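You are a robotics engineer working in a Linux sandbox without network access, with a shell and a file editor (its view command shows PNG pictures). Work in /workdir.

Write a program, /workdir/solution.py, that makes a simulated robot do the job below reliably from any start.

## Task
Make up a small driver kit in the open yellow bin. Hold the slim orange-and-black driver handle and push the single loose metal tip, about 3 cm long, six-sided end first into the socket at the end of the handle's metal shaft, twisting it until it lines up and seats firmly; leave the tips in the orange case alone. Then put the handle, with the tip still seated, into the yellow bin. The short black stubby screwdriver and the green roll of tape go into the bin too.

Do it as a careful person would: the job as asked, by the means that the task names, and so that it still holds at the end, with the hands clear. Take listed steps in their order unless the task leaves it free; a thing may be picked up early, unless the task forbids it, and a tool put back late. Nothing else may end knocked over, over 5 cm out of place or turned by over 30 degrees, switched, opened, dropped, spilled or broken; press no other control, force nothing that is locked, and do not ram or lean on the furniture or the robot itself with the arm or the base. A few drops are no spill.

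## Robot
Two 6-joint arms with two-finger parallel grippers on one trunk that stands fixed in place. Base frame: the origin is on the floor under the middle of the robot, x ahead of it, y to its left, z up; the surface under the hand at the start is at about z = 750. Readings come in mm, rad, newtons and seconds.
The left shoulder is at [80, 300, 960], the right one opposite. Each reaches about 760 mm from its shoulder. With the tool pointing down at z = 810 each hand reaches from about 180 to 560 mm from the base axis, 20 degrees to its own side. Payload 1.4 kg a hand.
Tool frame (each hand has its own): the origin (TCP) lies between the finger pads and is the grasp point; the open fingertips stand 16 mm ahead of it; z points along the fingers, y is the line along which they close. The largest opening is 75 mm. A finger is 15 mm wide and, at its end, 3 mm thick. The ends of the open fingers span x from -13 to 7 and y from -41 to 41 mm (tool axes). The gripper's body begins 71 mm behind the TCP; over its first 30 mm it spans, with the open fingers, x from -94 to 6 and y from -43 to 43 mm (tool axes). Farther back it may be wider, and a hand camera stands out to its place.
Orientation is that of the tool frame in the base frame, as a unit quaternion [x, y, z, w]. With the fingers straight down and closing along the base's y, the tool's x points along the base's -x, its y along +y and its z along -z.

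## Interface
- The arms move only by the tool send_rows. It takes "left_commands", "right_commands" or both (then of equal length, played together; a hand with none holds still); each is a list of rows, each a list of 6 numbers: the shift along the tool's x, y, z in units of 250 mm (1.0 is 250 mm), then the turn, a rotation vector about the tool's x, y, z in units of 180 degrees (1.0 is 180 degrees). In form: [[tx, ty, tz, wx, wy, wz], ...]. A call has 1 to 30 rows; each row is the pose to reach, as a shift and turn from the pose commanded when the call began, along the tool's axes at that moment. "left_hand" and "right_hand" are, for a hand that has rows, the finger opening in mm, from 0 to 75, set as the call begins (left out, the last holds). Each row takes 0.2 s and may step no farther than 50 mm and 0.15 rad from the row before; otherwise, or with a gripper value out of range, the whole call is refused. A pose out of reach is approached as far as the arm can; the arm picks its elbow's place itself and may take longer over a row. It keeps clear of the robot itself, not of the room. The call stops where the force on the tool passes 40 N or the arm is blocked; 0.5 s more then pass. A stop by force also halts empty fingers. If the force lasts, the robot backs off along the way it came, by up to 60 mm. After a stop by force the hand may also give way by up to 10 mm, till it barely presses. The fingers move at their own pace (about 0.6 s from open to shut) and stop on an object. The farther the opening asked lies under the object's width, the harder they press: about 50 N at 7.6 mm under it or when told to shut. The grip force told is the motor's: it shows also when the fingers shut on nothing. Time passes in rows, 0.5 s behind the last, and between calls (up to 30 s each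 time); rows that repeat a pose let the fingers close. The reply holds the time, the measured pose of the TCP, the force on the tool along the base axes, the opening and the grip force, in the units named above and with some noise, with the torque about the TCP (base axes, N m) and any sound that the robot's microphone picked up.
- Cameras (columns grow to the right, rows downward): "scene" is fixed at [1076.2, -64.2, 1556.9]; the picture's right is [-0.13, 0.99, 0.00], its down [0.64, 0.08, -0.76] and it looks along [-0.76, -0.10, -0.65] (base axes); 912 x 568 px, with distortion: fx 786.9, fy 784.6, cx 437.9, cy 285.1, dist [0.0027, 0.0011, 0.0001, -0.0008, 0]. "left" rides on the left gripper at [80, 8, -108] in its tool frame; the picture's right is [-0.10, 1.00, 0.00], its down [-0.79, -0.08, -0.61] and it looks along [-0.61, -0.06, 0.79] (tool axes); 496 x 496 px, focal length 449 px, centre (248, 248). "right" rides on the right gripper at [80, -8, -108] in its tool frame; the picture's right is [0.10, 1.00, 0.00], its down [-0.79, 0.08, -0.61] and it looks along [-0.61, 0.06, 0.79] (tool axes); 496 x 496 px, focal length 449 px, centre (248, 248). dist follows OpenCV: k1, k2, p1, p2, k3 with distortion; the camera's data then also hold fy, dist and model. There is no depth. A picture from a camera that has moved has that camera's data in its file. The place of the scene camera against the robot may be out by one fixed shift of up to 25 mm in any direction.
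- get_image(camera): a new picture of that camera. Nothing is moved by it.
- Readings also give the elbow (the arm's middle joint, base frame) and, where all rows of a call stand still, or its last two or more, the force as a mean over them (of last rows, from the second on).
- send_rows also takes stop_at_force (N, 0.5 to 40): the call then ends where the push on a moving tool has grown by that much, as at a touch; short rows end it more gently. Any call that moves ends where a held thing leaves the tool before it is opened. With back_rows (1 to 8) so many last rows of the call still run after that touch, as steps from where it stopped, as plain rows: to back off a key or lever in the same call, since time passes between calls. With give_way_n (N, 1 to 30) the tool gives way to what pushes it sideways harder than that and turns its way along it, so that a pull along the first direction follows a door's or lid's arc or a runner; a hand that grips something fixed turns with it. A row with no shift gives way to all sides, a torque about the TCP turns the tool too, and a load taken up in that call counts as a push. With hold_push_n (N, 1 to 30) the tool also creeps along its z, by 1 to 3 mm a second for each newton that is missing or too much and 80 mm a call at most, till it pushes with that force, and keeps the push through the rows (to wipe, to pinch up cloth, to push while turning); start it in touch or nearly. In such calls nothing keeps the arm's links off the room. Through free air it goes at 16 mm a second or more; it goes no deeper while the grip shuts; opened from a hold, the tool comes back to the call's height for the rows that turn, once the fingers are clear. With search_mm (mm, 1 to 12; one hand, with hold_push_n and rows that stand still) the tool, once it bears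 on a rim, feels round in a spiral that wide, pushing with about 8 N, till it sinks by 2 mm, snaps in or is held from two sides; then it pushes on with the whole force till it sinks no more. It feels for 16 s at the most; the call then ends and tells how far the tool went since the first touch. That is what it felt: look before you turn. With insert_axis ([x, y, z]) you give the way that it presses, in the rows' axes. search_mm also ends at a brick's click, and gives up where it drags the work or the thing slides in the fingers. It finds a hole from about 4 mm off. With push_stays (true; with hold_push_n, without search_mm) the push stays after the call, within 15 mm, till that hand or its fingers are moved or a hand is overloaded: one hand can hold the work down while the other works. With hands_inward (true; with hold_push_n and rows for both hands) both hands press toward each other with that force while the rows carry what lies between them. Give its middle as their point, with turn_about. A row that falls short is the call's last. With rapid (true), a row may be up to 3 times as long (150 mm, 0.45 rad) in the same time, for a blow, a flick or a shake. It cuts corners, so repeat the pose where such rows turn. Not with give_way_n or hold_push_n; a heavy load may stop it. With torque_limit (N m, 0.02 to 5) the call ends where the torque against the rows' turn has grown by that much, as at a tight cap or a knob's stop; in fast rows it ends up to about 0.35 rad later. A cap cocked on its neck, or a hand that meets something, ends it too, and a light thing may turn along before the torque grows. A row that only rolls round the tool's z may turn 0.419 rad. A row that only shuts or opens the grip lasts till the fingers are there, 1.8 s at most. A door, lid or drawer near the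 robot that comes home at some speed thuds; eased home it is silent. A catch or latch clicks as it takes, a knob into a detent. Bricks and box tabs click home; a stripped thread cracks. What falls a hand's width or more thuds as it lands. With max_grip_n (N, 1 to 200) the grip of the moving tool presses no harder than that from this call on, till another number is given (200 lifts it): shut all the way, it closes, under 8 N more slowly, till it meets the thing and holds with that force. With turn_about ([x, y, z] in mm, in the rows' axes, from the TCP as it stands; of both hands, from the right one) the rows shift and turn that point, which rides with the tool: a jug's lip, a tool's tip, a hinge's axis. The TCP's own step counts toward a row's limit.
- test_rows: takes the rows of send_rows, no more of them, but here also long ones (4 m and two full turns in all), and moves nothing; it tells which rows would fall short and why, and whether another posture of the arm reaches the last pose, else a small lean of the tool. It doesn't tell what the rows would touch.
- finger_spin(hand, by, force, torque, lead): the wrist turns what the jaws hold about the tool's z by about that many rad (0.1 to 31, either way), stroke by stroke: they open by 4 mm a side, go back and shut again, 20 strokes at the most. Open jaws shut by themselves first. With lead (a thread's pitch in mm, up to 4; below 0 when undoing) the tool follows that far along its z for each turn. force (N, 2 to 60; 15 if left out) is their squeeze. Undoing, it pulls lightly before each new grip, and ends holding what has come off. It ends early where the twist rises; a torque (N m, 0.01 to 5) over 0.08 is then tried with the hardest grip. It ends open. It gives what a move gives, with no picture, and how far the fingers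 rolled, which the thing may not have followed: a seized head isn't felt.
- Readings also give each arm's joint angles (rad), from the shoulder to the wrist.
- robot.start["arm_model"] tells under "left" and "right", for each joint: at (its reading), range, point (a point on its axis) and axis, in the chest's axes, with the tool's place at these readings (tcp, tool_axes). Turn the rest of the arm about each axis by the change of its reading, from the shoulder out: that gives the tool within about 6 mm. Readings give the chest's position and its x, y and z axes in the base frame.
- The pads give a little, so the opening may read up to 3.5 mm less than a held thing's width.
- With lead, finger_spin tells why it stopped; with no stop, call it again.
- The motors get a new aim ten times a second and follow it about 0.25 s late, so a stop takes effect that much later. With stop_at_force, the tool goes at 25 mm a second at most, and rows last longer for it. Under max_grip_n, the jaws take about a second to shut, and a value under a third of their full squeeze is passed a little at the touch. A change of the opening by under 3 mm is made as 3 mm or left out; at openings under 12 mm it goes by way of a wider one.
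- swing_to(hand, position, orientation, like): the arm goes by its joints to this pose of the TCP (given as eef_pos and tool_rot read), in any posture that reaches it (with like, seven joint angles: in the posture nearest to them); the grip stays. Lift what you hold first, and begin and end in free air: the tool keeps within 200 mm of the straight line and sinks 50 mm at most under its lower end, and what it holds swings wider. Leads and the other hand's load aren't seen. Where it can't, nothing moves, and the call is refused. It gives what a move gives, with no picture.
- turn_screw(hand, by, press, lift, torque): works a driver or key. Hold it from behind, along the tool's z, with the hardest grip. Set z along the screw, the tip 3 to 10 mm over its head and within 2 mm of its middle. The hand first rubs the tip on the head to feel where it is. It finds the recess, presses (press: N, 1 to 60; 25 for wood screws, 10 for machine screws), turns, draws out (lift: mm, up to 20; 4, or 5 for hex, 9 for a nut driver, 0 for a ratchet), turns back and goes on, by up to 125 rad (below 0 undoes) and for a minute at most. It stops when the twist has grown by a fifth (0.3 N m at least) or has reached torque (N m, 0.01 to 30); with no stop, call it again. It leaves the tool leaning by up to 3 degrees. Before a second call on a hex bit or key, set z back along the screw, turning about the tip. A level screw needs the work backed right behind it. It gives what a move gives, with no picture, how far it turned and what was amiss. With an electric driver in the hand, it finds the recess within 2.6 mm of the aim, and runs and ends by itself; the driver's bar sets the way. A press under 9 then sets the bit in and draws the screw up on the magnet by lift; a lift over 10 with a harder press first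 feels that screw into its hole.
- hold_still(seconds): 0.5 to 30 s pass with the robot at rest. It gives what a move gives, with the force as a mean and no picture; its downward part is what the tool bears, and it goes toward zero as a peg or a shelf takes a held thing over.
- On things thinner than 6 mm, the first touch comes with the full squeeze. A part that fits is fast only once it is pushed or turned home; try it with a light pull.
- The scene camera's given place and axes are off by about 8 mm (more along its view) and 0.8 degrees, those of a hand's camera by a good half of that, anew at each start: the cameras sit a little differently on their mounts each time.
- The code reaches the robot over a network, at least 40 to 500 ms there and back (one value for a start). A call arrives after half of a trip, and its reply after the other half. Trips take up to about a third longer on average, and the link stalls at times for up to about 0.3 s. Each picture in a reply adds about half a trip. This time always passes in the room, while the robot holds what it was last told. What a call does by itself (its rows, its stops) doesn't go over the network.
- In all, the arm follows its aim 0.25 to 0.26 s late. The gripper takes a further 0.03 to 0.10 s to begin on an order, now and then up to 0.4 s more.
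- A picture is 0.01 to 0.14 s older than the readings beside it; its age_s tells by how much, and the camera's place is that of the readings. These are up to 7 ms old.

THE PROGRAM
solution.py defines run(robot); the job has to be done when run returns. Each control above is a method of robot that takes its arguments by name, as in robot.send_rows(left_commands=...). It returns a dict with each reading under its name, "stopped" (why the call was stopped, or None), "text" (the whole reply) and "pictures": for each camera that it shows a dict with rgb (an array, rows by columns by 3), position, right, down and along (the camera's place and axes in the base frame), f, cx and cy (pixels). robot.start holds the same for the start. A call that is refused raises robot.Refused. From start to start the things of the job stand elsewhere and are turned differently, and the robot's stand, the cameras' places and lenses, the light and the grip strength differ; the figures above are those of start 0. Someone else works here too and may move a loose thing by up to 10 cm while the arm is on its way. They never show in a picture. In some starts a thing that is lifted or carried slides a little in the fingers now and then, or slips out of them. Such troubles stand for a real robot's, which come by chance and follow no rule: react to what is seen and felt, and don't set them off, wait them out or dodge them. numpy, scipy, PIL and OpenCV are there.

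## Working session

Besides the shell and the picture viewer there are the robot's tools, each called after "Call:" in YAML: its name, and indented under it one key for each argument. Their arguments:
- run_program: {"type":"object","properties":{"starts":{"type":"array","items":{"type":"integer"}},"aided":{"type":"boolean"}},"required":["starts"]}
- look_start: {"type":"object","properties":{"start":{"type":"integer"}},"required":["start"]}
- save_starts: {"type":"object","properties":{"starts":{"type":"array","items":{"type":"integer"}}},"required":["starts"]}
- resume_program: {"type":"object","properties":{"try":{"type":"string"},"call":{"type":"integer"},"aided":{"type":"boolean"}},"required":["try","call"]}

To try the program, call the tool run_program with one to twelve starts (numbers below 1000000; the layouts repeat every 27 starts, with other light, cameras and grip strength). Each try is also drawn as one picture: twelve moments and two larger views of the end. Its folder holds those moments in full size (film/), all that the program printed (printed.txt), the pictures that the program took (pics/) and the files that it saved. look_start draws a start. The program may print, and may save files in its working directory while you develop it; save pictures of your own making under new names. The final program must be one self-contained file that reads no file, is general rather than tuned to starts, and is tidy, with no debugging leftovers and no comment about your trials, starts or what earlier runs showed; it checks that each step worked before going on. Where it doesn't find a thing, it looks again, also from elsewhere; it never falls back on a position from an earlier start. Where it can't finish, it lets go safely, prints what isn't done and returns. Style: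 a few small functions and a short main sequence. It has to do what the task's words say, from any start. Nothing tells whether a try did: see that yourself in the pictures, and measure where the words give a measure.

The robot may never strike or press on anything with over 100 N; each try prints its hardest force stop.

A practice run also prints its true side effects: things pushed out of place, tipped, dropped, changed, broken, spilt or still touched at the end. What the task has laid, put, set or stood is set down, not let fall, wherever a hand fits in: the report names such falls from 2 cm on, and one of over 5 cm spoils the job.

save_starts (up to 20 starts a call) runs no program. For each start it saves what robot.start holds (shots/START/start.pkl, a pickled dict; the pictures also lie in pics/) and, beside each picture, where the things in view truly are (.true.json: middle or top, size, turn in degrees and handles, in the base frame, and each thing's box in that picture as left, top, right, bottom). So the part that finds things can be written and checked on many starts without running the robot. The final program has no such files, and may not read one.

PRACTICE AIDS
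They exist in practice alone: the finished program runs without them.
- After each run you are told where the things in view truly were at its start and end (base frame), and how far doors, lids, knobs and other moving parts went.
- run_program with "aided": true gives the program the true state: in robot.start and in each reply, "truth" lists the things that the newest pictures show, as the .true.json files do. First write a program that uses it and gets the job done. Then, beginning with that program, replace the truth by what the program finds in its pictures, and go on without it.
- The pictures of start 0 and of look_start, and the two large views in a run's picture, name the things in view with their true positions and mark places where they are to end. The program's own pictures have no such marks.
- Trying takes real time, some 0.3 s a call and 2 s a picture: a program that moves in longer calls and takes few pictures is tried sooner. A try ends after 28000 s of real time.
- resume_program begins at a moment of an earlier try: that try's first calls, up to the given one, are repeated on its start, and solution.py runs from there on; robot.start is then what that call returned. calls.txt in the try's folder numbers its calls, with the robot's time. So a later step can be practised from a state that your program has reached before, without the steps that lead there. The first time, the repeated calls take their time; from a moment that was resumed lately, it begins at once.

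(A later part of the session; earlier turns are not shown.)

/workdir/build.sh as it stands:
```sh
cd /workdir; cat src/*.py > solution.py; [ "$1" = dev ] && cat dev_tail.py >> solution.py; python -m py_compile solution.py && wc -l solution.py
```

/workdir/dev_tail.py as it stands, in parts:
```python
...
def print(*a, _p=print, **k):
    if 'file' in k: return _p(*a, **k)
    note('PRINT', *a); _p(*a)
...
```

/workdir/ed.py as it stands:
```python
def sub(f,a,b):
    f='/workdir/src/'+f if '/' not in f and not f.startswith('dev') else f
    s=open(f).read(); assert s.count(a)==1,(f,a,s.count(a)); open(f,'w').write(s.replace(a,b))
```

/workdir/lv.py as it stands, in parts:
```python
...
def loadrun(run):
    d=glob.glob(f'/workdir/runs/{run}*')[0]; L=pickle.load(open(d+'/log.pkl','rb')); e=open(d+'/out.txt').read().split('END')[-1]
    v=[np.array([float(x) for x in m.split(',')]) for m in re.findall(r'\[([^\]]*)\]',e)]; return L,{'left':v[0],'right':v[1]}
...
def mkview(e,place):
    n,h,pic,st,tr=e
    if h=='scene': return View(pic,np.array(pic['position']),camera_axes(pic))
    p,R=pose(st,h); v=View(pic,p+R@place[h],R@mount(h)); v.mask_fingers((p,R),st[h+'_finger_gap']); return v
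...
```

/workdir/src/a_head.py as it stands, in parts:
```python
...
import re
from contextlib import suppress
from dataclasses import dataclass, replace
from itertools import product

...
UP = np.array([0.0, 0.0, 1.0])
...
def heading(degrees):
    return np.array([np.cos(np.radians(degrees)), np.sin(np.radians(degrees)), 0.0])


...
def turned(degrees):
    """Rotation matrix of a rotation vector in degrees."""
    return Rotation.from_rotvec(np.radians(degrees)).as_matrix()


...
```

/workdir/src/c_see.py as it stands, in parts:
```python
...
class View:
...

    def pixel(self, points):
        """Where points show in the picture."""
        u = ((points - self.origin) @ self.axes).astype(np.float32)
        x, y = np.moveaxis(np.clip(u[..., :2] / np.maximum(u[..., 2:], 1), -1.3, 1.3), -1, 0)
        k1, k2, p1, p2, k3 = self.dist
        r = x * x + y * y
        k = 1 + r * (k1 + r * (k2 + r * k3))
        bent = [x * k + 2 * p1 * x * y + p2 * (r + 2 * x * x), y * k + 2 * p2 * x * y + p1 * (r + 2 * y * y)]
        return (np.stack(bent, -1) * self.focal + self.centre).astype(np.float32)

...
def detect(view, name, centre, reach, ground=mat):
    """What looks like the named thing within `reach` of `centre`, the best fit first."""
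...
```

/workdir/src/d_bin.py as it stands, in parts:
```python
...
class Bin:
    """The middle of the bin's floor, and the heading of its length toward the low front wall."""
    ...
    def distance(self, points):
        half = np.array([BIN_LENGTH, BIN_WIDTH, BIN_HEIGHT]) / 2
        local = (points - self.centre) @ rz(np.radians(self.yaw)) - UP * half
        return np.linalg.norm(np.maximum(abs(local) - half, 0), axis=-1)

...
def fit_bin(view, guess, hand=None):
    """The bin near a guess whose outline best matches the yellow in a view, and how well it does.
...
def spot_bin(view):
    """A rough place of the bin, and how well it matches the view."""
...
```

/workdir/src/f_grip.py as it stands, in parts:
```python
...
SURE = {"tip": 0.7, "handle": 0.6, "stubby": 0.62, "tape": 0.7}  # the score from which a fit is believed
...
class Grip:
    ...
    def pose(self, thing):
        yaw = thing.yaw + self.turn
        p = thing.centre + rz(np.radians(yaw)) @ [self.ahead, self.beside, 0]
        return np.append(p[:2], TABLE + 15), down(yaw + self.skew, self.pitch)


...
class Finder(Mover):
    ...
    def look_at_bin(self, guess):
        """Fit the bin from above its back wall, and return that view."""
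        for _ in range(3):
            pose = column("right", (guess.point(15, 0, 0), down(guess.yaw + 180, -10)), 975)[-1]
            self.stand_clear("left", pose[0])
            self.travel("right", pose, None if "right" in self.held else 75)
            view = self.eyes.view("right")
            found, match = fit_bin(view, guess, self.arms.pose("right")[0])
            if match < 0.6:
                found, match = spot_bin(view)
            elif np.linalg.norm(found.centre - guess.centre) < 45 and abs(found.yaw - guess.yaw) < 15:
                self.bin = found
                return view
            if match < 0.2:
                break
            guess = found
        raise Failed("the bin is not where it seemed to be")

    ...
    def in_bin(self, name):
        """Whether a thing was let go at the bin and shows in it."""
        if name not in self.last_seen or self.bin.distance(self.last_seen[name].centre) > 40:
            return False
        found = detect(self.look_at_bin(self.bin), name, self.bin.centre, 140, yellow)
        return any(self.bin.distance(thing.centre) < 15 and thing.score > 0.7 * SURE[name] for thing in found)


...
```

View /tmp/a.png

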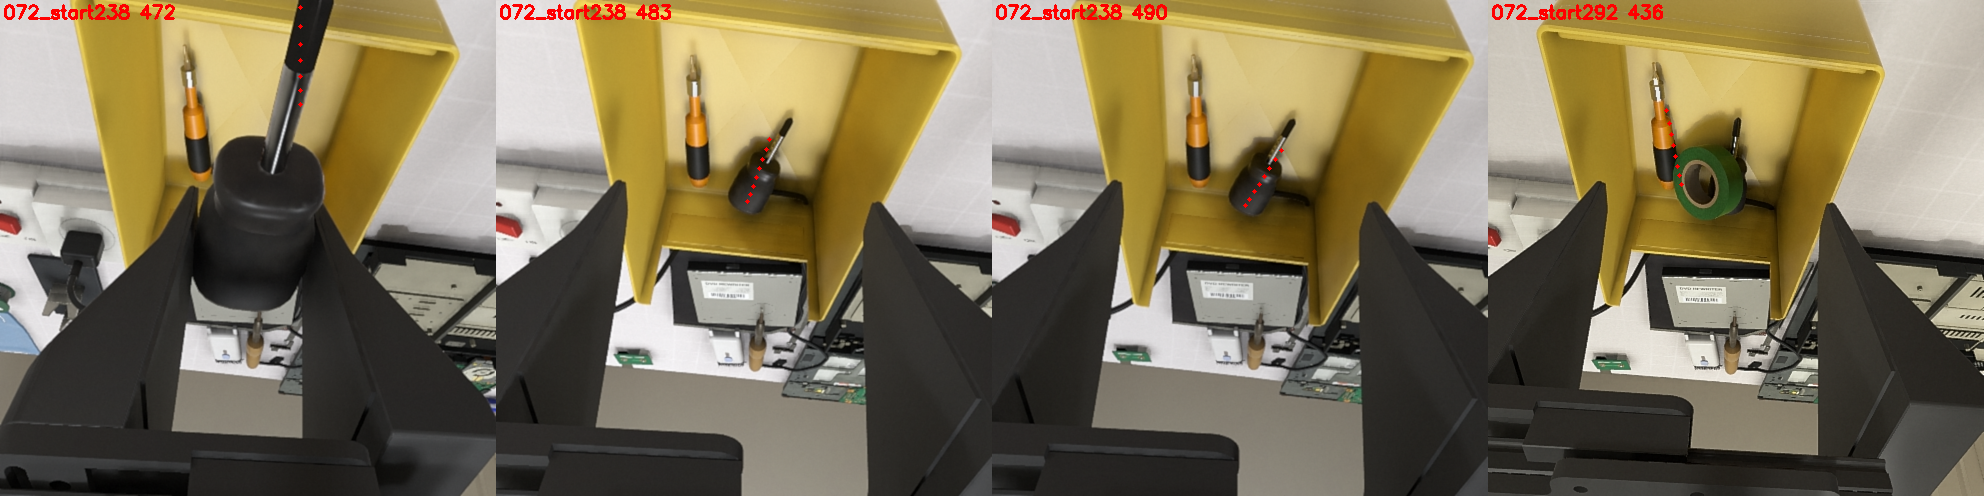

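```bash
cd /workdir; cat src/d_bin.py; grep -h -A3 -B3 'in_bin stubby' runs/072_start238/out.txt | cut -c1-200 | sed -n 8,22p
```

```text
# ---------------------------------------------------------------- the bin

BIN_LENGTH, BIN_WIDTH, BIN_HEIGHT, BIN_FRONT = 235, 150, 125, 65


@dataclass
class Bin:
    """The middle of the bin's floor, and the heading of its length toward the low front wall."""
    centre: np.ndarray
    yaw: float

    def point(self, along, across, height):
        """A point by its distance from the back wall, from the centre line and from the floor."""
        return self.centre + rz(np.radians(self.yaw)) @ [along - BIN_LENGTH / 2, across, height]

    def distance(self, points):
        half = np.array([BIN_LENGTH, BIN_WIDTH, BIN_HEIGHT]) / 2
        local = (points - self.centre) @ rz(np.radians(self.yaw)) - UP * half
        return np.linalg.norm(np.maximum(abs(local) - half, 0), axis=-1)

    def covers(self, point):
        return self.distance(np.append(point[:2], TABLE + 50)) == 0

    def faces(self):
        """The corners of the four walls and of the floor."""
        corners = np.array([(0, -1), (0, 1), (1, 1), (1, -1)]) * [BIN_LENGTH, BIN_WIDTH / 2]
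        tops = (BIN_HEIGHT, BIN_HEIGHT, BIN_FRONT, BIN_HEIGHT)
        faces = [[(*a, 0), (*b, 0), (*b, top), (*a, top)] for a, b, top in zip(corners, np.roll(corners, -1, 0), tops)]
        return np.array([[self.point(*corner) for corner in face] for face in [*faces, np.c_[corners, [0] * 4]]])


def fit_bin(view, guess, hand=None):
    """The bin near a guess whose outline best matches the yellow in a view, and how well it does.
    From a hand at a given place the view's height and tilt are fitted too."""
    colour = yellow(view.image)
    gain = colour - (0.3 + 0.7 * mat(view.image)) * (1 - colour) * (1 - black(view.image)) * view.open

    def outline(x):
        faces = Bin(guess.centre + [x[0], x[1], 0], guess.yaw + x[2] / 2).faces()
        if hand is not None:
            faces = hand + (faces + x[3] * UP - hand) @ turned(heading(guess.yaw + 90) * x[4] / 5)
        mask = np.zeros(gain.shape, np.uint8)
        for pixels in view.pixel(faces):
            cv2.fillConvexPoly(mask, (pixels * 16).astype(np.int32), 1, shift=4)
        return mask > 0

    x = np.zeros(3 if hand is None else 5)
    for step in (30, 15, 8):
        simplex = x + step * np.r_[np.eye(len(x)), [[-0.3] * len(x)]]
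        x = optimize.minimize(lambda x: -gain[outline(x)].sum() / gain.size, x, method="Nelder-Mead",
                              options={"initial_simplex": simplex, "xatol": 0.5, "fatol": 1e-4}).x
    match = gain[outline(x)].sum() / max(colour.sum(), 0.3 * outline(x).sum(), 1)
    return Bin(guess.centre + [x[0], x[1], 0], guess.yaw + x[2] / 2), match


def spot_bin(view):
    """A rough place of the bin, and how well it matches the view."""
    blob = cv2.GaussianBlur(view.rate(yellow, FLOOR + 65 * UP, 0), (0, 0), 5)
    centre = FLOOR.reshape(-1, 3)[blob.argmax()] + 3 * UP
    fits = [fit_bin(view, Bin(centre, bearing(centre) + turn)) for turn in (-45, 0, 45)]
    return max(fits, key=lambda fit: fit[1])
```

```bash
cd /workdir; cat > /tmp/e.py <<'E'
from ed import sub
sub('a_head.py','''from contextlib import suppress
''','''from contextlib import suppress
from copy import copy
''')
sub('c_see.py','''    def pixel(self, points):
''','''    def adjusted(self, pivot, turn, shift):
        """The same picture, taken to come from a camera that is turned about a point and shifted."""
        view = copy(self)
        view.origin, view.axes = pivot + turn @ (self.origin - pivot) + shift, turn @ self.axes
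        return view

    def pixel(self, points):
''')
sub('d_bin.py','''    """The bin near a guess whose outline best matches the yellow in a view, and how well it does.
    From a hand at a given place the view's height and tilt are fitted too."""''','''    """The bin near a guess whose outline best matches the yellow in a view, how well it does, and the view.
    From a hand at a given place the view's height and tilt are fitted too."""''')
sub('d_bin.py','''    def outline(x):
        faces = Bin(guess.centre + [x[0], x[1], 0], guess.yaw + x[2] / 2).faces()
        if hand is not None:
            faces = hand + (faces + x[3] * UP - hand) @ turned(heading(guess.yaw + 90) * x[4] / 5)
        mask = np.zeros(gain.shape, np.uint8)
        for pixels in view.pixel(faces):
''','''    def box(x):
        return Bin(guess.centre + [x[0], x[1], 0], guess.yaw + x[2] / 2)

    def seen(x):
        return view if hand is None else view.adjusted(hand, turned(heading(guess.yaw + 90) * x[4] / 5), -x[3] * UP)

    def outline(x):
        mask = np.zeros(gain.shape, np.uint8)
        for pixels in seen(x).pixel(box(x).faces()):
''')
sub('d_bin.py','''    match = gain[outline(x)].sum() / max(colour.sum(), 0.3 * outline(x).sum(), 1)
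    return Bin(guess.centre + [x[0], x[1], 0], guess.yaw + x[2] / 2), match
''','''    return box(x), gain[outline(x)].sum() / max(colour.sum(), 0.3 * outline(x).sum(), 1), seen(x)
''')
sub('d_bin.py','''    return max(fits, key=lambda fit: fit[1])
''','''    return max(fits, key=lambda fit: fit[1])[:2]
''')
sub('f_grip.py','''        """Fit the bin from above its back wall, and return that view."""''','''        """Fit the bin from above its back wall. Returns that view, set right by the fit."""''')
sub('f_grip.py','''            found, match = fit_bin(view, guess, self.arms.pose("right")[0])
''','''            found, match, fitted = fit_bin(view, guess, self.arms.pose("right")[0])
''')
sub('f_grip.py','''                self.bin = found
                return view
''','''                self.bin = found
                return fitted
''')
E
PYTHONPATH=$PYTHONPATH:. python /tmp/e.py; grep -n "fit_bin\|look_at_bin" src/*.py dev_tail.py | cut -c1-170
cat > /tmp/h4.py <<'E'
from lv import *
import sys
for d in sorted(glob.glob('/workdir/runs/07[012]_*')):
    run=d.split('/')[-1]
    if hash(run)%1: continue
    txt=open(d+'/out.txt').read()
    ev=re.findall(r'\[(\d+)\] in_bin (\w+) -> (True|False)',txt)
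    L,place=loadrun(run); out=[]
    for n,name,res in ev:
        es=[e for e in L if e[1]=='right' and e[0]==int(n)]
        if not es or (res=='False' and any(m==n and r=='True' for m,_,r in ev)): continue
        e=es[-1]; v=mkview(e,place); g,m=spot_bin(v); p=pose(e[3],'right')[0]
        b,m,v2=fit_bin(v,g,p); b,m,v2=fit_bin(v,b,p)
        r=[]
        for w in (v,v2):
            t=detect(w,name,b.centre,140,yellow)[:1]
            r.append('%.2f/%d'%(t[0].score,b.distance(t[0].centre)) if t else '-')
        out.append(f'{name}:{res[0]} {r[0]}>{r[1]}')
    print(run[4:],' | '.join(out),flush=True)
E
PYTHONPATH=$PYTHONPATH:. timeout 560 python /tmp/h4.py | cut -c1-220
```

```text
src/d_bin.py:32:def fit_bin(view, guess, hand=None):
src/d_bin.py:62:    fits = [fit_bin(view, Bin(centre, bearing(centre) + turn)) for turn in (-45, 0, 45)]
src/f_grip.py:158:                    return self.look_at_bin(guess)
src/f_grip.py:161:    def look_at_bin(self, guess):
src/f_grip.py:168:            found, match, fitted = fit_bin(view, guess, self.arms.pose("right")[0])
src/f_grip.py:231:        found = detect(self.look_at_bin(self.bin), name, self.bin.centre, 140, yellow)
src/h_main.py:59:        bench.look_at_bin(bench.bin)
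dev_tail.py:32:for n in ('approach', 'pick', 'put', 'lay_down', 'find', 'look_at_bin'): _wrap(Bench, n, True)
dev_tail.py:34:_wrap(globals(), 'fit_bin')
start116 
start117 
start118 
start119 
start120 
start121 
start122 
start123 
start124 
start125 
start126 
start127 
start128 
start129 
start131 
start132 
start133 
start238 
start184 
start238 
start265 
start292 
```

```bash
cd /workdir; cat dev_tail.py; grep -n -B4 'in_bin' runs/072_start238/out.txt | cut -c1-150 | sed -n 6,14p; sed -i 's/e\[0\]==int(n)\]/int(n)-1<=e[0]<=int(n)+1]/; s/in_bin (\\w+) -> (True|False)/in_bin (\\w+) -> (True|False)/' /tmp/h4.py; grep -c in_bin runs/070_start116/out.txt
```

```text
# ---- development only
import sys, pickle, traceback, time
np.set_printoptions(precision=1, suppress=True, linewidth=200)
_out = open('out.txt', 'w'); _log = []; _st = {'n': 0, 'depth': 0}
def note(*a): print(' ' * _st['depth'] + f"[{_st['n']}]", *a, file=_out, flush=True)
def _fmt(x):
    if isinstance(x, Thing): return f'{x.name}{x.centre[:2]} {x.yaw:.0f} s{x.score:.2f}'
    if isinstance(x, Grip): return f'G({x.turn},{x.pitch},{x.ahead},{x.beside},{x.skew})'
    if isinstance(x, Bin): return f'bin{x.centre[:2]} {x.yaw:.1f}'
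    if isinstance(x, tuple) and len(x) == 2 and getattr(x[1], 'shape', 0) == (3, 3): return f'{x[0]} x{x[1][:,0].round(2).tolist()} y{x[1][:,1].round(2).tolist()}'
    if isinstance(x, list) and len(x) > 3: return f'list{len(x)}'
    if isinstance(x, (list, tuple)): return '(' + ', '.join(_fmt(y) for y in x) + ')'
    if isinstance(x, (float, np.floating)): return f'{x:.2f}'
    if isinstance(x, (str, int, np.ndarray, bool, np.bool_, type(None))): return str(x)
    return ''
def _wrap(owner, name, before=False, extra=None):
    f = owner[name] if isinstance(owner, dict) else getattr(owner, name)
    def g(*a, **k):
        if before: note(name, *map(_fmt, a)); _st['depth'] += 1
        try: r = f(*a, **k)
        except Exception as e:
            if not getattr(e, 'noted', 0): e.noted = 1; note('!!', name, repr(e))
            raise
        finally:
            if before: _st['depth'] -= 1
        if not before: note(name, *map(_fmt, a), '->', _fmt(r), extra(*a) if extra else '')
        return r
    if isinstance(owner, dict): owner[name] = g
    else: setattr(owner, name, g)
for n in ('approach', 'pick', 'put', 'lay_down', 'find', 'look_at_bin'): _wrap(Bench, n, True)
for n in ('in_bin', 'candidates', 'choose_grip', 'choose_place', 'sight', 'sight_tip'): _wrap(Bench, n)
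_wrap(globals(), 'fit_bin')
_wrap(Mating, 'gauge', extra=lambda s: f'shift {s.shift} off {s.offset()}')
_wrap(Mating, 'measure', extra=lambda s: s.tip and f'socket {s.socket[0]} {np.degrees(Rotation.from_matrix((ry(np.radians(20)) @ rz(np.pi)).T @ s.socket[1]).as_rotvec())} tip {s.tip[0]} {np.degrees(Rotation.from_matrix(s.tip[1]).as_rotvec())}')
_wrap(Arms, 'touch', extra=lambda s, h, p, *e: s.pose(h)[0] - p[0])
_wrap(Arms, 'set_gap', extra=lambda s, h, *g: s.gap(h))
_wrap(Mating, 'look', extra=lambda s, *r: f'{sys._getframe(3).f_code.co_name} shift {s.shift} bend {np.degrees(s.bend)} off {s.offset()}')
_wrap(Mating, 'shows_tip')
for n in ('place', 'creep', 'press'): _wrap(Mating, n, extra=lambda s, *a: f'off {s.offset()} {s.arms.latched} gap {s.arms.gap("right")}')
_wrap(Mating, 'meet', extra=lambda s: _fmt(s.mouth()))
_look = Mating.look
def _look2(s, *reach, **k):
    r = _look(s, *reach, **k); m = s.mouth(); t = compose(s.arms.pose('right'), s.tip)
    back = Rotation.from_rotvec(-s.bend).as_matrix()
    _log.append((_st['n'], 'geo', {'right': (m, t), 'left': (compose(s.arms.pose('left'), s.socket), (t[0] - s.shift, back @ t[1]))}, None, None)); return r
Mating.look = _look2
class _Robot:
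    def __init__(s, r): s.r, s.start, s.Refused, s.last = r, r.start, r.Refused, r.start
    def __getattr__(s, name):
        def call(**k):
            _st['n'] += 1; rep = getattr(s.r, name)(**k)
            if name == 'get_image':
                pic = dict(rep['pictures'][k['camera']]); _log.append((_st['n'], k['camera'], pic, {a: b for a, b in s.last.items() if a not in ('pictures', 'truth', 'arm_model', 'text')}, rep.get('truth')))
            elif name == 'test_rows':
                if 'fall short' in rep['text']: note('test', rep['text'][:130])
            else:
                s.last = rep
                if rep.get('heard'): note('HEARD', rep['heard'])
                if rep['stopped'] or 'out of reach' in rep['text']: note('STOP', rep['stopped'], [v for a, v in rep.items() if 'out of reach' in a])
            return rep
        return call
_run = run
def print(*a, _p=print, **k):
    if 'file' in k: return _p(*a, **k)
    note('PRINT', *a); _p(*a)
_Eyes = Eyes.__init__
def _keep(s, *a): _Eyes(s, *a); _st['eyes'] = s
Eyes.__init__ = _keep
def run(robot):
    try: _run(_Robot(robot))
    except Exception: note(traceback.format_exc()[-900:])
    note('END', _st['eyes'].place, round(time.process_time()))
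    pickle.dump(_log, open('log.pkl', 'wb'))
--
112- [221] touch  right [607.2  43.  768. ] x[-0.41, -0.67, -0.62] y[-0.69, 0.67, -0.28] -9 -> None [ 7.5  5.7 18.7]
113- [223] set_gap  right 30 -> None 29.4
114-[224] look_at_bin  bin[554.7  26.5] 45.5
115- [227] fit_bin  bin[554.7  26.5] 45.5 [481.7 -45.4 977.1] -> (bin[563.   24.8] 44.8, 0.97) 
116:[227] in_bin  handle -> True 
117:[227] in_bin  stubby -> False 
--
211- [477] touch  right [588.5  73.5 768. ] x[-0.6, -0.4, -0.69] y[-0.69, 0.7, 0.19] -9 -> True [ 5.1  8.4 18.1]
7
```

```bash
cd /workdir; sed -i 's/\] in_bin (/] in_bin +(/; s/int(n)-1<=e\[0\]<=int(n)+1\]/e[0]==int(n)]/' /tmp/h4.py; PYTHONPATH=$PYTHONPATH:. timeout 570 python /tmp/h4.py | cut -c1-220
```

```text
start116 handle:F 0.11/47>0.14/29 | handle:T 0.83/0>0.75/0 | stubby:T 0.86/0>0.86/0 | tape:T 1.00/0>0.85/0
start117 handle:F 0.04/0>0.05/0 | handle:T 0.85/0>0.86/0 | stubby:T 0.93/0>0.92/0 | tape:T 0.76/0>0.99/0
start118 handle:F 0.10/23>0.12/34 | handle:T 0.76/0>0.74/0 | stubby:T 0.87/0>0.85/0 | tape:T 0.98/0>0.83/0
start119 handle:F 0.08/0>0.09/39 | handle:T 0.87/0>0.82/0 | stubby:T 0.97/0>0.92/0 | tape:T 1.00/0>0.87/0
start120 handle:F 0.10/3>0.09/4 | handle:T 0.82/0>0.81/0 | stubby:T 0.87/0>0.89/0 | tape:T 0.95/0>0.99/0
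start121 handle:F 0.09/0>0.12/34 | handle:T 0.80/0>0.75/0 | stubby:T 0.87/0>0.67/0 | tape:T 0.97/0>0.84/0
start122 handle:F 0.08/5>0.14/32 | handle:T 0.82/0>0.85/0 | stubby:T 0.97/0>0.91/0 | tape:T 1.00/0>0.85/0
start123 handle:F 0.09/0>0.12/24 | handle:T 0.82/0>0.79/0 | stubby:T 0.94/0>0.94/0 | tape:T 0.91/0>0.87/0
start124 handle:T 0.72/0>0.70/0 | stubby:T 0.89/0>0.85/0 | tape:T 0.99/0>0.90/0
start125 handle:T 0.85/0>0.79/0 | stubby:T 0.89/0>0.91/0 | tape:T 0.98/0>0.91/0
```

```bash
cd /workdir; sed -i 's/07\[012\]_\*/072_*/' /tmp/h4.py; PYTHONPATH=$PYTHONPATH:. timeout 570 python /tmp/h4.py | cut -c1-320
```

```text
start184 handle:T 0.56/0>0.68/0 | stubby:T 0.61/0>0.66/0 | tape:T 0.69/0>0.71/0
start238 handle:T 0.70/0>0.78/0 | stubby:F 0.47/22>0.63/0 | stubby:F 0.49/25>0.60/0 | stubby:F 0.42/25>0.66/0 | tape:T 0.71/0>0.71/0
start265 handle:T 0.74/0>0.80/0 | stubby:T 0.72/5>0.51/0 | tape:T 0.71/0>0.69/0
start292 handle:T 0.67/0>0.76/0 | stubby:T 0.53/0>0.79/0 | tape:T 0.69/0>0.68/0
```

```bash
cd /workdir; cat > /tmp/e.py <<'E'
from ed import sub
sub('f_grip.py','''thing.score > 0.7 * SURE[name] for thing in found)''','''thing.score > 0.6 * SURE[name] for thing in found)''')
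E
PYTHONPATH=$PYTHONPATH:. python /tmp/e.py; sh build.sh; awk 'length>120' solution.py | wc -l; python -c "import solution"; grep -n "open(\|print(\|truth" solution.py; cat src/g_mate.py
```

```text
1576 solution.py
0
1552:            print(f"Setback: {failure}.")
1562:        print("Not done: the tip is not seated in the handle.")
1565:            print(f"Not done: the {name} is not in the bin.")
# ---------------------------------------------------------------- seating the tip

TIP_GRIPS = [Grip(0, 0, -5.6, 0, skew) for skew in (0, -10, 10, -20, 20, -30, 30)]
HANDLE_GRIPS = [Grip(0, -20, 7)]
SOCKET = np.array([40, 0, -7.5]), ry(np.radians(20)) @ rz(np.pi) @ rx(np.radians(78))  # roughly, in the left hand
SHAFT = 3.72  # radius of the orange shaft
TILT, DIP = (0, 16, 0), -2  # turned so and this far off the middle, the tip leads with a corner into the hole
TWISTS = (0, 7, 0), (0, 3, 0), (12, 6, 0), (-10, 6, 0), (24, 6, 0), (34, 6, 0)  # turns tried till it lines up
MEETING = np.array([380, 50, 840])  # where both arms work best
SMOOTH_JOINTS = ("right", 0), ("right", 5), ("left", 5)
ASIDE = np.array([0.4, 0, 0, 0, 0, 0])  # the left arm's swing away from the right hand


def fit_rod(view, point, axis, colour, radius, span, leeway=0, reach=1):
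    """Fit a rod's axis and radius to its edges, where it is not hidden within a span along it from a point.
    Its slope may change by `leeway`, and its place by `reach`."""
    across = view.frame(point, axis)[0]
    s, t = np.arange(*span, 0.3), np.arange(-1.3 * radius - reach, 1.3 * radius + reach, 0.04)
    widths = 0.04 * colour(view.strip(point, axis, across, s, t)).sum(1)
    s = s[widths > np.clip(0.8 * widths.max(), 0.7 * radius, 1.6 * radius)]
    if len(s) < 7:
        raise Failed("a part is hidden from the camera")
    middle, slopes = point + axis * s.mean(), np.arange(-leeway, leeway + 0.001, 0.005) * (len(s) > 15)
    strips = np.array([view.strip(middle, axis + slope * across, across, s - s.mean(), t) for slope in slopes])
    edges = stats.trim_mean(ndimage.gaussian_filter1d(strips, 4, axis=2, order=1, mode="nearest"), 0.2, axis=1)
    best = ndimage.gaussian_filter1d(np.square(edges).sum((1, 2)), 3).argmax()
    rise = ndimage.gaussian_filter1d(colour(strips[best]).mean(0), 5, order=1, mode="nearest")
    pairs = (rise[:, None] - rise) * (abs((t - t[:, None]) / 2 - radius) < 0.22 * radius)
    low, high = t[list(np.unravel_index(pairs.argmax(), pairs.shape))]
    axis = unit(axis + slopes[best] * across)
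    return middle + across * (low + high) / 2 - axis * s.mean(), axis, (high - low) / 2


def find_hole(view, point, axis):
    """The middle of the six-sided hole in the socket's face, and the direction to one of its corners."""
    across, toward = view.frame(point, axis)

    def clearness(centres, twist, apothem, step):
        angles = twist + np.pi / 6 + np.repeat(np.arange(6), 5)[:, None] * np.pi / 3
        normal = np.cos(angles) * toward + np.sin(angles) * across
        rim = apothem * (normal + np.tile(np.linspace(-0.42, 0.42, 5), 6)[:, None] * np.cross(axis, normal))
        outer, inner = (np.log(light(view.sample(centres[:, None] + rim + k * normal)) + 0.05) for k in (step, -step))
        return np.sort(outer - inner, axis=1)[:, :24].mean(1)

    centres = point + np.arange(-3, 3, 0.2)[:, None] * axis
    point = centres[clearness(centres, 0, 2.2, 0.9).argmax()]
    centres = point + grid(0.7, 0.05).reshape(-1, 3) @ [axis, across, toward]
    trials = list(product(np.radians(np.arange(-30, 30, 1.5)), (2.0, 2.1, 2.2, 2.3)))
    scores = np.array([clearness(centres, *trial, 0.2) for trial in trials])
    trial, centre = np.unravel_index(scores.argmax(), scores.shape)
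    return centres[centre], toward * np.cos(trials[trial][0]) + across * np.sin(trials[trial][0])


def find_socket(view, mouth, axis, reach):
    """The socket's mouth and axis, from the orange shaft behind it.
    In a wide search, the shaft's width tells how far away it is."""
    for near in (reach, 4, 3):
        behind = 12 * axis + 3 * view.frame(mouth, axis)[1]
        end, score = find_end(view, mouth + behind, axis, orange, SHAFT, 8, near)
        if score < 0.6:
            raise Failed("the socket is not to be seen")
        mouth, axis, radius = fit_rod(view, end - behind, axis, orange, SHAFT, (13.5, 28), 0.1)
        if reach > 15:
            mouth = view.origin + (mouth - view.origin) * SHAFT / radius
    return mouth, axis


def frame_of(axis, second):
    """Axes with x along `axis`, and y as near to `second` as can be."""
    third = unit(np.cross(axis, second))
    return np.column_stack([axis, np.cross(third, axis), third])


def measure_tip(view, pose):
    """The tip's six-sided end in the right tool's frame, with x pointing out of it and z to a corner."""
    p, R = pose
    end, score = find_tip_end(view, p + R @ [19.5, 0, 14], -R[:, 0], 7)
    ahead = (end - p) @ R[:, 0]
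    if score < 0.4 or not 17.5 < ahead < 22.5:
        return None
    end, axis, radius = fit_rod(view, end, -R[:, 0], clean_brass, 2.2, (1.5, ahead - 9), 0.1)
    facets = view.strip(end, axis, view.frame(end, axis)[0], np.arange(2, 7, 0.3), np.array([-1.6, -0.6, 0.6, 1.6]))
    ridges = abs(np.diff(light(facets).mean(0)))  # held by its flats, it looks slimmer and has a ridge in the middle
    held_by_corners = max(ridges[0], ridges[2]) - ridges[1] + (radius - 2.15) / 5 > 0
    return (end - p) @ R, frame_of(-axis @ R, [0, 1, 0]) @ rx(-np.pi / 6 * held_by_corners)


def measure_socket(view, pose, roughly):
    """The socket in the left tool's frame, with x leading into it and z to a corner."""
    p, R = pose
    mouth, axis = find_socket(view, p + R @ roughly[0], R @ roughly[1][:, 0], 16)
    mouth, corner = find_hole(view, mouth, axis)
    frames = [R.T @ frame_of(axis, corner) @ rx(np.radians(twist)) for twist in range(30, 360, 60)]
    return (mouth - p) @ R, max(frames, key=lambda frame: frame[:, 1] @ roughly[1][:, 1])


class Mating:
    """Brings the held tip into the held socket. Offsets, turns (degrees) and forces are in the socket's frame."""

    def __init__(self, bench):
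        self.bench, self.arms, self.eyes = bench, bench.arms, bench.eyes
        self.shift, self.bend = np.zeros(3), np.zeros(3)  # where the readings of the two arms disagree
        self.turn = TILT  # wanted of the tip against the socket

    def measure(self):
        """See how both parts sit in the fingers. Returns whether the tip sticks out as far as it has to."""
        self.tip = measure_tip(self.eyes.view("right").tint_glints(), self.arms.pose("right"))
        if self.tip:
            roughly = SOCKET[0], SOCKET[1] @ self.tip[1]
            self.socket = measure_socket(self.eyes.view("left"), self.arms.pose("left"), roughly)
        return self.tip is not None

    def mouth(self, hand=None):
        """The socket's pose as the right arm would read it."""
        p, R = compose(hand or self.arms.pose("left"), self.socket)
        return p + self.shift, Rotation.from_rotvec(self.bend).as_matrix() @ R

    def relation(self):
        """The tip's pose in the socket's frame."""
        return compose(invert(self.mouth()), compose(self.arms.pose("right"), self.tip))

    def offset(self):
        return self.relation()[0]

    def hands_at(self, place, apart):
        """The hands' poses for a meeting place, which is the mouth's position and the right tool's orientation."""
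        mouth = place[0], place[1] @ self.tip[1]
        return {"left": compose(mouth, invert(self.socket)),
                "right": compose(compose(mouth, ([-apart, 0, 0], np.eye(3))), invert(self.tip))}

    def meeting_places(self):
        """Places at which the right turret moves the tip along its axis, the best first:
        with bent arms, and with each camera seeing both parts before the bare mat."""
        rated = []
        for *point, roll in product((350, 380, 410), range(-80, 200, 30), (840, 900), (30, 42, 54)):
            place = np.array(point, float), down(bearing(point - base("right")) - 90, 0, roll)
            poses = self.hands_at(place, 10)
            value = min(self.bench.comfort(hand, pose) for hand, pose in poses.items())
            if value > 0:
                value += min(-R[2, 2] for _, R in poses.values()) - np.linalg.norm(point - MEETING) / 300
                for hand, (p, R) in poses.items():
                    ray = point - 10 * place[1][:, 0] - p - R @ self.eyes.place[hand]
                    ground = point + np.outer(TABLE + np.array([0, 20, 40]) - point[2], ray / ray[2])
                    value += ramp(self.eyes.room(ground).min(), 0, 45) * (0.9 if hand == "left" else 0.5)
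                value -= sum(np.linalg.norm(point - tried) < 50 for tried in self.bench.meetings)
                rated.append((value, place))
        return [place for _, place in sorted(rated, key=lambda pair: -pair[0])]

    def meet(self):
        """Bring the right hand to a meeting place, and swing the left one in from outside. Returns the place."""
        bench, arms = self.bench, self.arms
        for place in self.meeting_places()[:30]:
            bench.stand_clear("left", place[0])
            poses = self.hands_at(place, 35)
            way = bench.route("right", poses["right"])
            spare = inverse("right", (poses["right"][0] - [35, 0, 0], poses["right"][1]))
            if way and arms.allows("right", [*way, spare]):
                arms.move("right", way)
                left = inverse("left", poses["left"])
                way = bench.route("left", forward("left", left + ASIDE))
                if way and arms.allows("left", [*way, left]):
                    bench.meetings.append(place[0])
                    arms.move("left", way)
                    arms.move("left", [left])
                    return place
        raise Failed("there is no place for the hands to meet")

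    def see_socket(self, reach):
        """Correct the reckoning by the right camera. Returns its line of sight, along which it tells little."""
        view, (mouth, frame) = self.eyes.view("right"), self.mouth()
        seen, axis = find_socket(view, mouth, frame[:, 0], reach)
        self.shift, self.bend = self.shift + seen - mouth, self.bend + np.cross(frame[:, 0], axis)
        return unit(seen - view.origin)

    def look(self, apart=False):
        """Each camera finds the other hand's part. While the parts are apart, the tip's slope is fitted too."""
        ray, view = self.see_socket(10), self.eyes.view("left").tint_glints()
        hinge = unit(np.cross(self.mouth()[1][:, 0], ray))
        for reach in (11, 3) if apart else (0,):
            end, frame = compose(self.arms.pose("right"), self.tip)
            end, back = end - self.shift, Rotation.from_rotvec(-self.bend).apply(-frame[:, 0])
            seen, score = find_end(view, end, back, clean_brass, 2.15, 6, reach) if apart else (end, 1)
            if score < 0.4:
                raise Failed("the tip is not to be seen")
            span = 2 if apart else 3.5, self.tip[0][0] - 8
            seen, slope, _ = fit_rod(view, seen, back, clean_brass, 2.2, span, 0.15 * apart, 1 if apart else 3)
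            across = view.frame(seen, slope)[0]
            self.shift = self.shift - ray * ((seen - end) @ across) / (ray @ across)
            self.bend = self.bend + hinge * (back @ across) / (np.cross(hinge, back) @ across)

    def gauge(self):
        """How deep the tip is in, taking the socket to lie on the tip's line."""
        ray = self.see_socket(14)
        (mouth, _), (end, tip) = self.mouth(), compose(self.arms.pose("right"), self.tip)
        square = ray - tip[:, 0] * (ray @ tip[:, 0])
        self.shift = self.shift + ray * ((end - mouth) @ square) / (ray @ square)
        if np.linalg.norm(self.offset()[1:]) > 2.5 or self.offset()[0] > 16.5:
            raise Failed("the tip is beside the socket")
        return self.offset()[0]

    def anchor(self):
        """Reckon further moves from where the arms stand now."""
        self.rest = self.arms.joints("left")
        for hand in SIDE:
            self.arms.trail[hand] = self.arms.command[hand] - self.arms.joints(hand)

    def target(self):
        return self.mouth(forward("left", self.rest))

    def joints(self, offset):
        """The right arm's joints that put the tip at an offset, turned as wanted."""
        end = np.array(offset), Rotation.from_euler("xyz", self.turn, degrees=True).as_matrix()
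        return inverse("right", compose(compose(self.target(), end), invert(self.tip)))

    def place(self, apart):
        """Bring the tilted tip before the mouth, without touching."""
        self.anchor()
        goal, away = self.joints([-apart, 0, DIP]), self.joints([-apart - 8, 0, DIP])
        for _ in range(4):
            self.arms.ease("right", goal, away)
            self.arms.learn("right", goal, 0.8)
            if np.linalg.norm((self.offset() - [-apart, 0, DIP]) * [0.5, 1, 1]) < 3:
                break
        self.bench.check_hold("right")
        self.bench.check_hold("left")

    def creep(self, step):
        """Shift the tip against the socket with the three joints that turn without jerks."""
        arms, (mouth, frame) = self.arms, self.mouth()
        goals, effects = {hand: arms.aim(hand) for hand in SIDE}, []
        for hand, joint in SMOOTH_JOINTS:
            points, axes, _ = chain(hand, arms.joints(hand))
            effects.append(-SIDE[hand] * np.cross(axes[joint], mouth - points[joint]) @ frame)
        for (hand, joint), turn in zip(SMOOTH_JOINTS, np.linalg.solve(np.transpose(effects), step)):
            goals[hand][joint] += np.clip(turn, -0.07, 0.07)
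        arms.together(goals, 2)

    def press(self, offset, force, rows=8, **options):
        """Move the tip to an offset against the socket, the two arms bearing on each other with a force."""
        q, (mouth, frame) = self.joints(offset), self.target()
        self.arms.together({"right": q + lean("right", q, mouth, frame @ force),
                            "left": self.rest + lean("left", self.rest, mouth, -frame @ force)}, rows, **options)

    def bring_near(self):
        """Bring the tip near the mouth, where both cameras see both parts."""
        for apart in (22, 14, 7, 0):
            self.place(apart)
            with suppress(Failed):
                self.see_socket(DISCORD)
                break
        for _ in range(5):
            self.place(7)
            bend = self.bend
            with suppress(Failed):
                self.look(apart=True)
                if np.linalg.norm(self.offset()[1:] - [0, DIP]) < 3 and np.linalg.norm(self.bend - bend) < 0.09:
                    return
        raise Failed("the tip could not be brought before the socket")

    def aim(self):
        """Bring the tilted tip's leading corner to the middle of the hole."""
        for _ in range(9):
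            error = [-0.6, 0, DIP] - self.offset()
            if np.linalg.norm(error * [0.5, 1, 1]) < 0.6:
                return
            error[0] -= np.clip(np.linalg.norm(error[1:]) - 1.5, 0, 3)  # keep off the face while far from the middle
            self.creep(0.85 * error)
            self.look()

    def enter(self):
        """Slide the corner to the hole's wall, then straighten and twist the tip till it sinks."""
        self.anchor()
        self.turn = Rotation.from_matrix(self.relation()[1]).as_euler("xyz", degrees=True)
        self.press([0, 0, DIP], [1, 0, 0], 4)
        for self.turn in (self.turn, *TWISTS):
            self.press([0.5, 0, 0], [2, 0, 1.8])
            self.look()
            if np.linalg.norm(self.offset()[1:]) > 2.5:
                break
            if self.offset()[0] > 2.2:
                return
        raise Failed("the tip did not enter the socket")

    def drive(self):
        """Push straight in till the tip snaps home, letting both arms take up what they are off the line.
        Where no snap is heard, it has to be at its depth and stand a light pull."""
        depth, self.turn = self.offset()[0], (self.turn[0], 0, 0)
        for force in (2, 3, 4, 5, 6.5, 8):
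            self.press([depth, 0, 0], [force, 0, 0])
            depth = self.gauge()
            if self.arms.latched:
                return
            if force > 2 and depth < 3:
                break
            self.arms.learn("right", self.joints([depth, 0, 0]), 0.4)
            self.arms.learn("left", self.rest, 0.4)
        self.press([depth, 0, 0], [-2, 0, 0])
        self.arms.latched = self.gauge() > max(10.5, depth - 1.5)
        if not self.arms.latched:
            raise Failed("the tip did not seat")

    def let_go(self):
        """Open the fingers round the tip without pulling at it."""
        offset = [self.offset()[0] + 1.3, 0, 0]
        self.press(offset, [1, 0, 0])
        del self.bench.held["right"]
        self.press(offset, [1, 0, 0], 3, right_hand=28)

    def withdraw(self, home):
        """Draw the right hand back, pulling harder while the tip sticks, and swing the left one away."""
        with suppress(Failed):
            for pull in (1.5, 3, 4.5, 6):
                if self.tip and self.offset()[0] > -9:
                    self.press([self.offset()[0] - 4, 0, 0], [-pull, 0, 0])
        self.arms.together({"left": self.rest, "right": home}, 8)
        self.arms.move("left", [self.rest + ASIDE])

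    def shows_tip(self):
        """Whether the left camera sees the tip sticking out of the socket."""
        view, (mouth, frame) = self.eyes.view("left").tint_glints(), compose(self.arms.pose("left"), self.socket)
        mouth, axis = find_socket(view, mouth, frame[:, 0], 10)
        strip = view.strip(mouth, -axis, view.frame(mouth, axis)[0], np.arange(2, 10), np.arange(-1, 2))
        return clean_brass(strip).mean() > 0.25

    def seat(self):
        """Join the two parts. The hands part again whatever comes of it."""
        place, home = self.meet(), self.arms.aim("right")
        self.anchor()
        try:
            if not self.measure():
                raise Failed("the tip has slid in the fingers")
            self.arms.move("left", [inverse("left", self.hands_at(place, 35)["left"])])
            self.bring_near()
            self.aim()
            self.enter()
            self.drive()
            self.let_go()
        finally:
            self.withdraw(home)
        self.arms.latched &= self.shows_tip()
        if not self.arms.latched:
            raise Failed("the tip has come out again")
```

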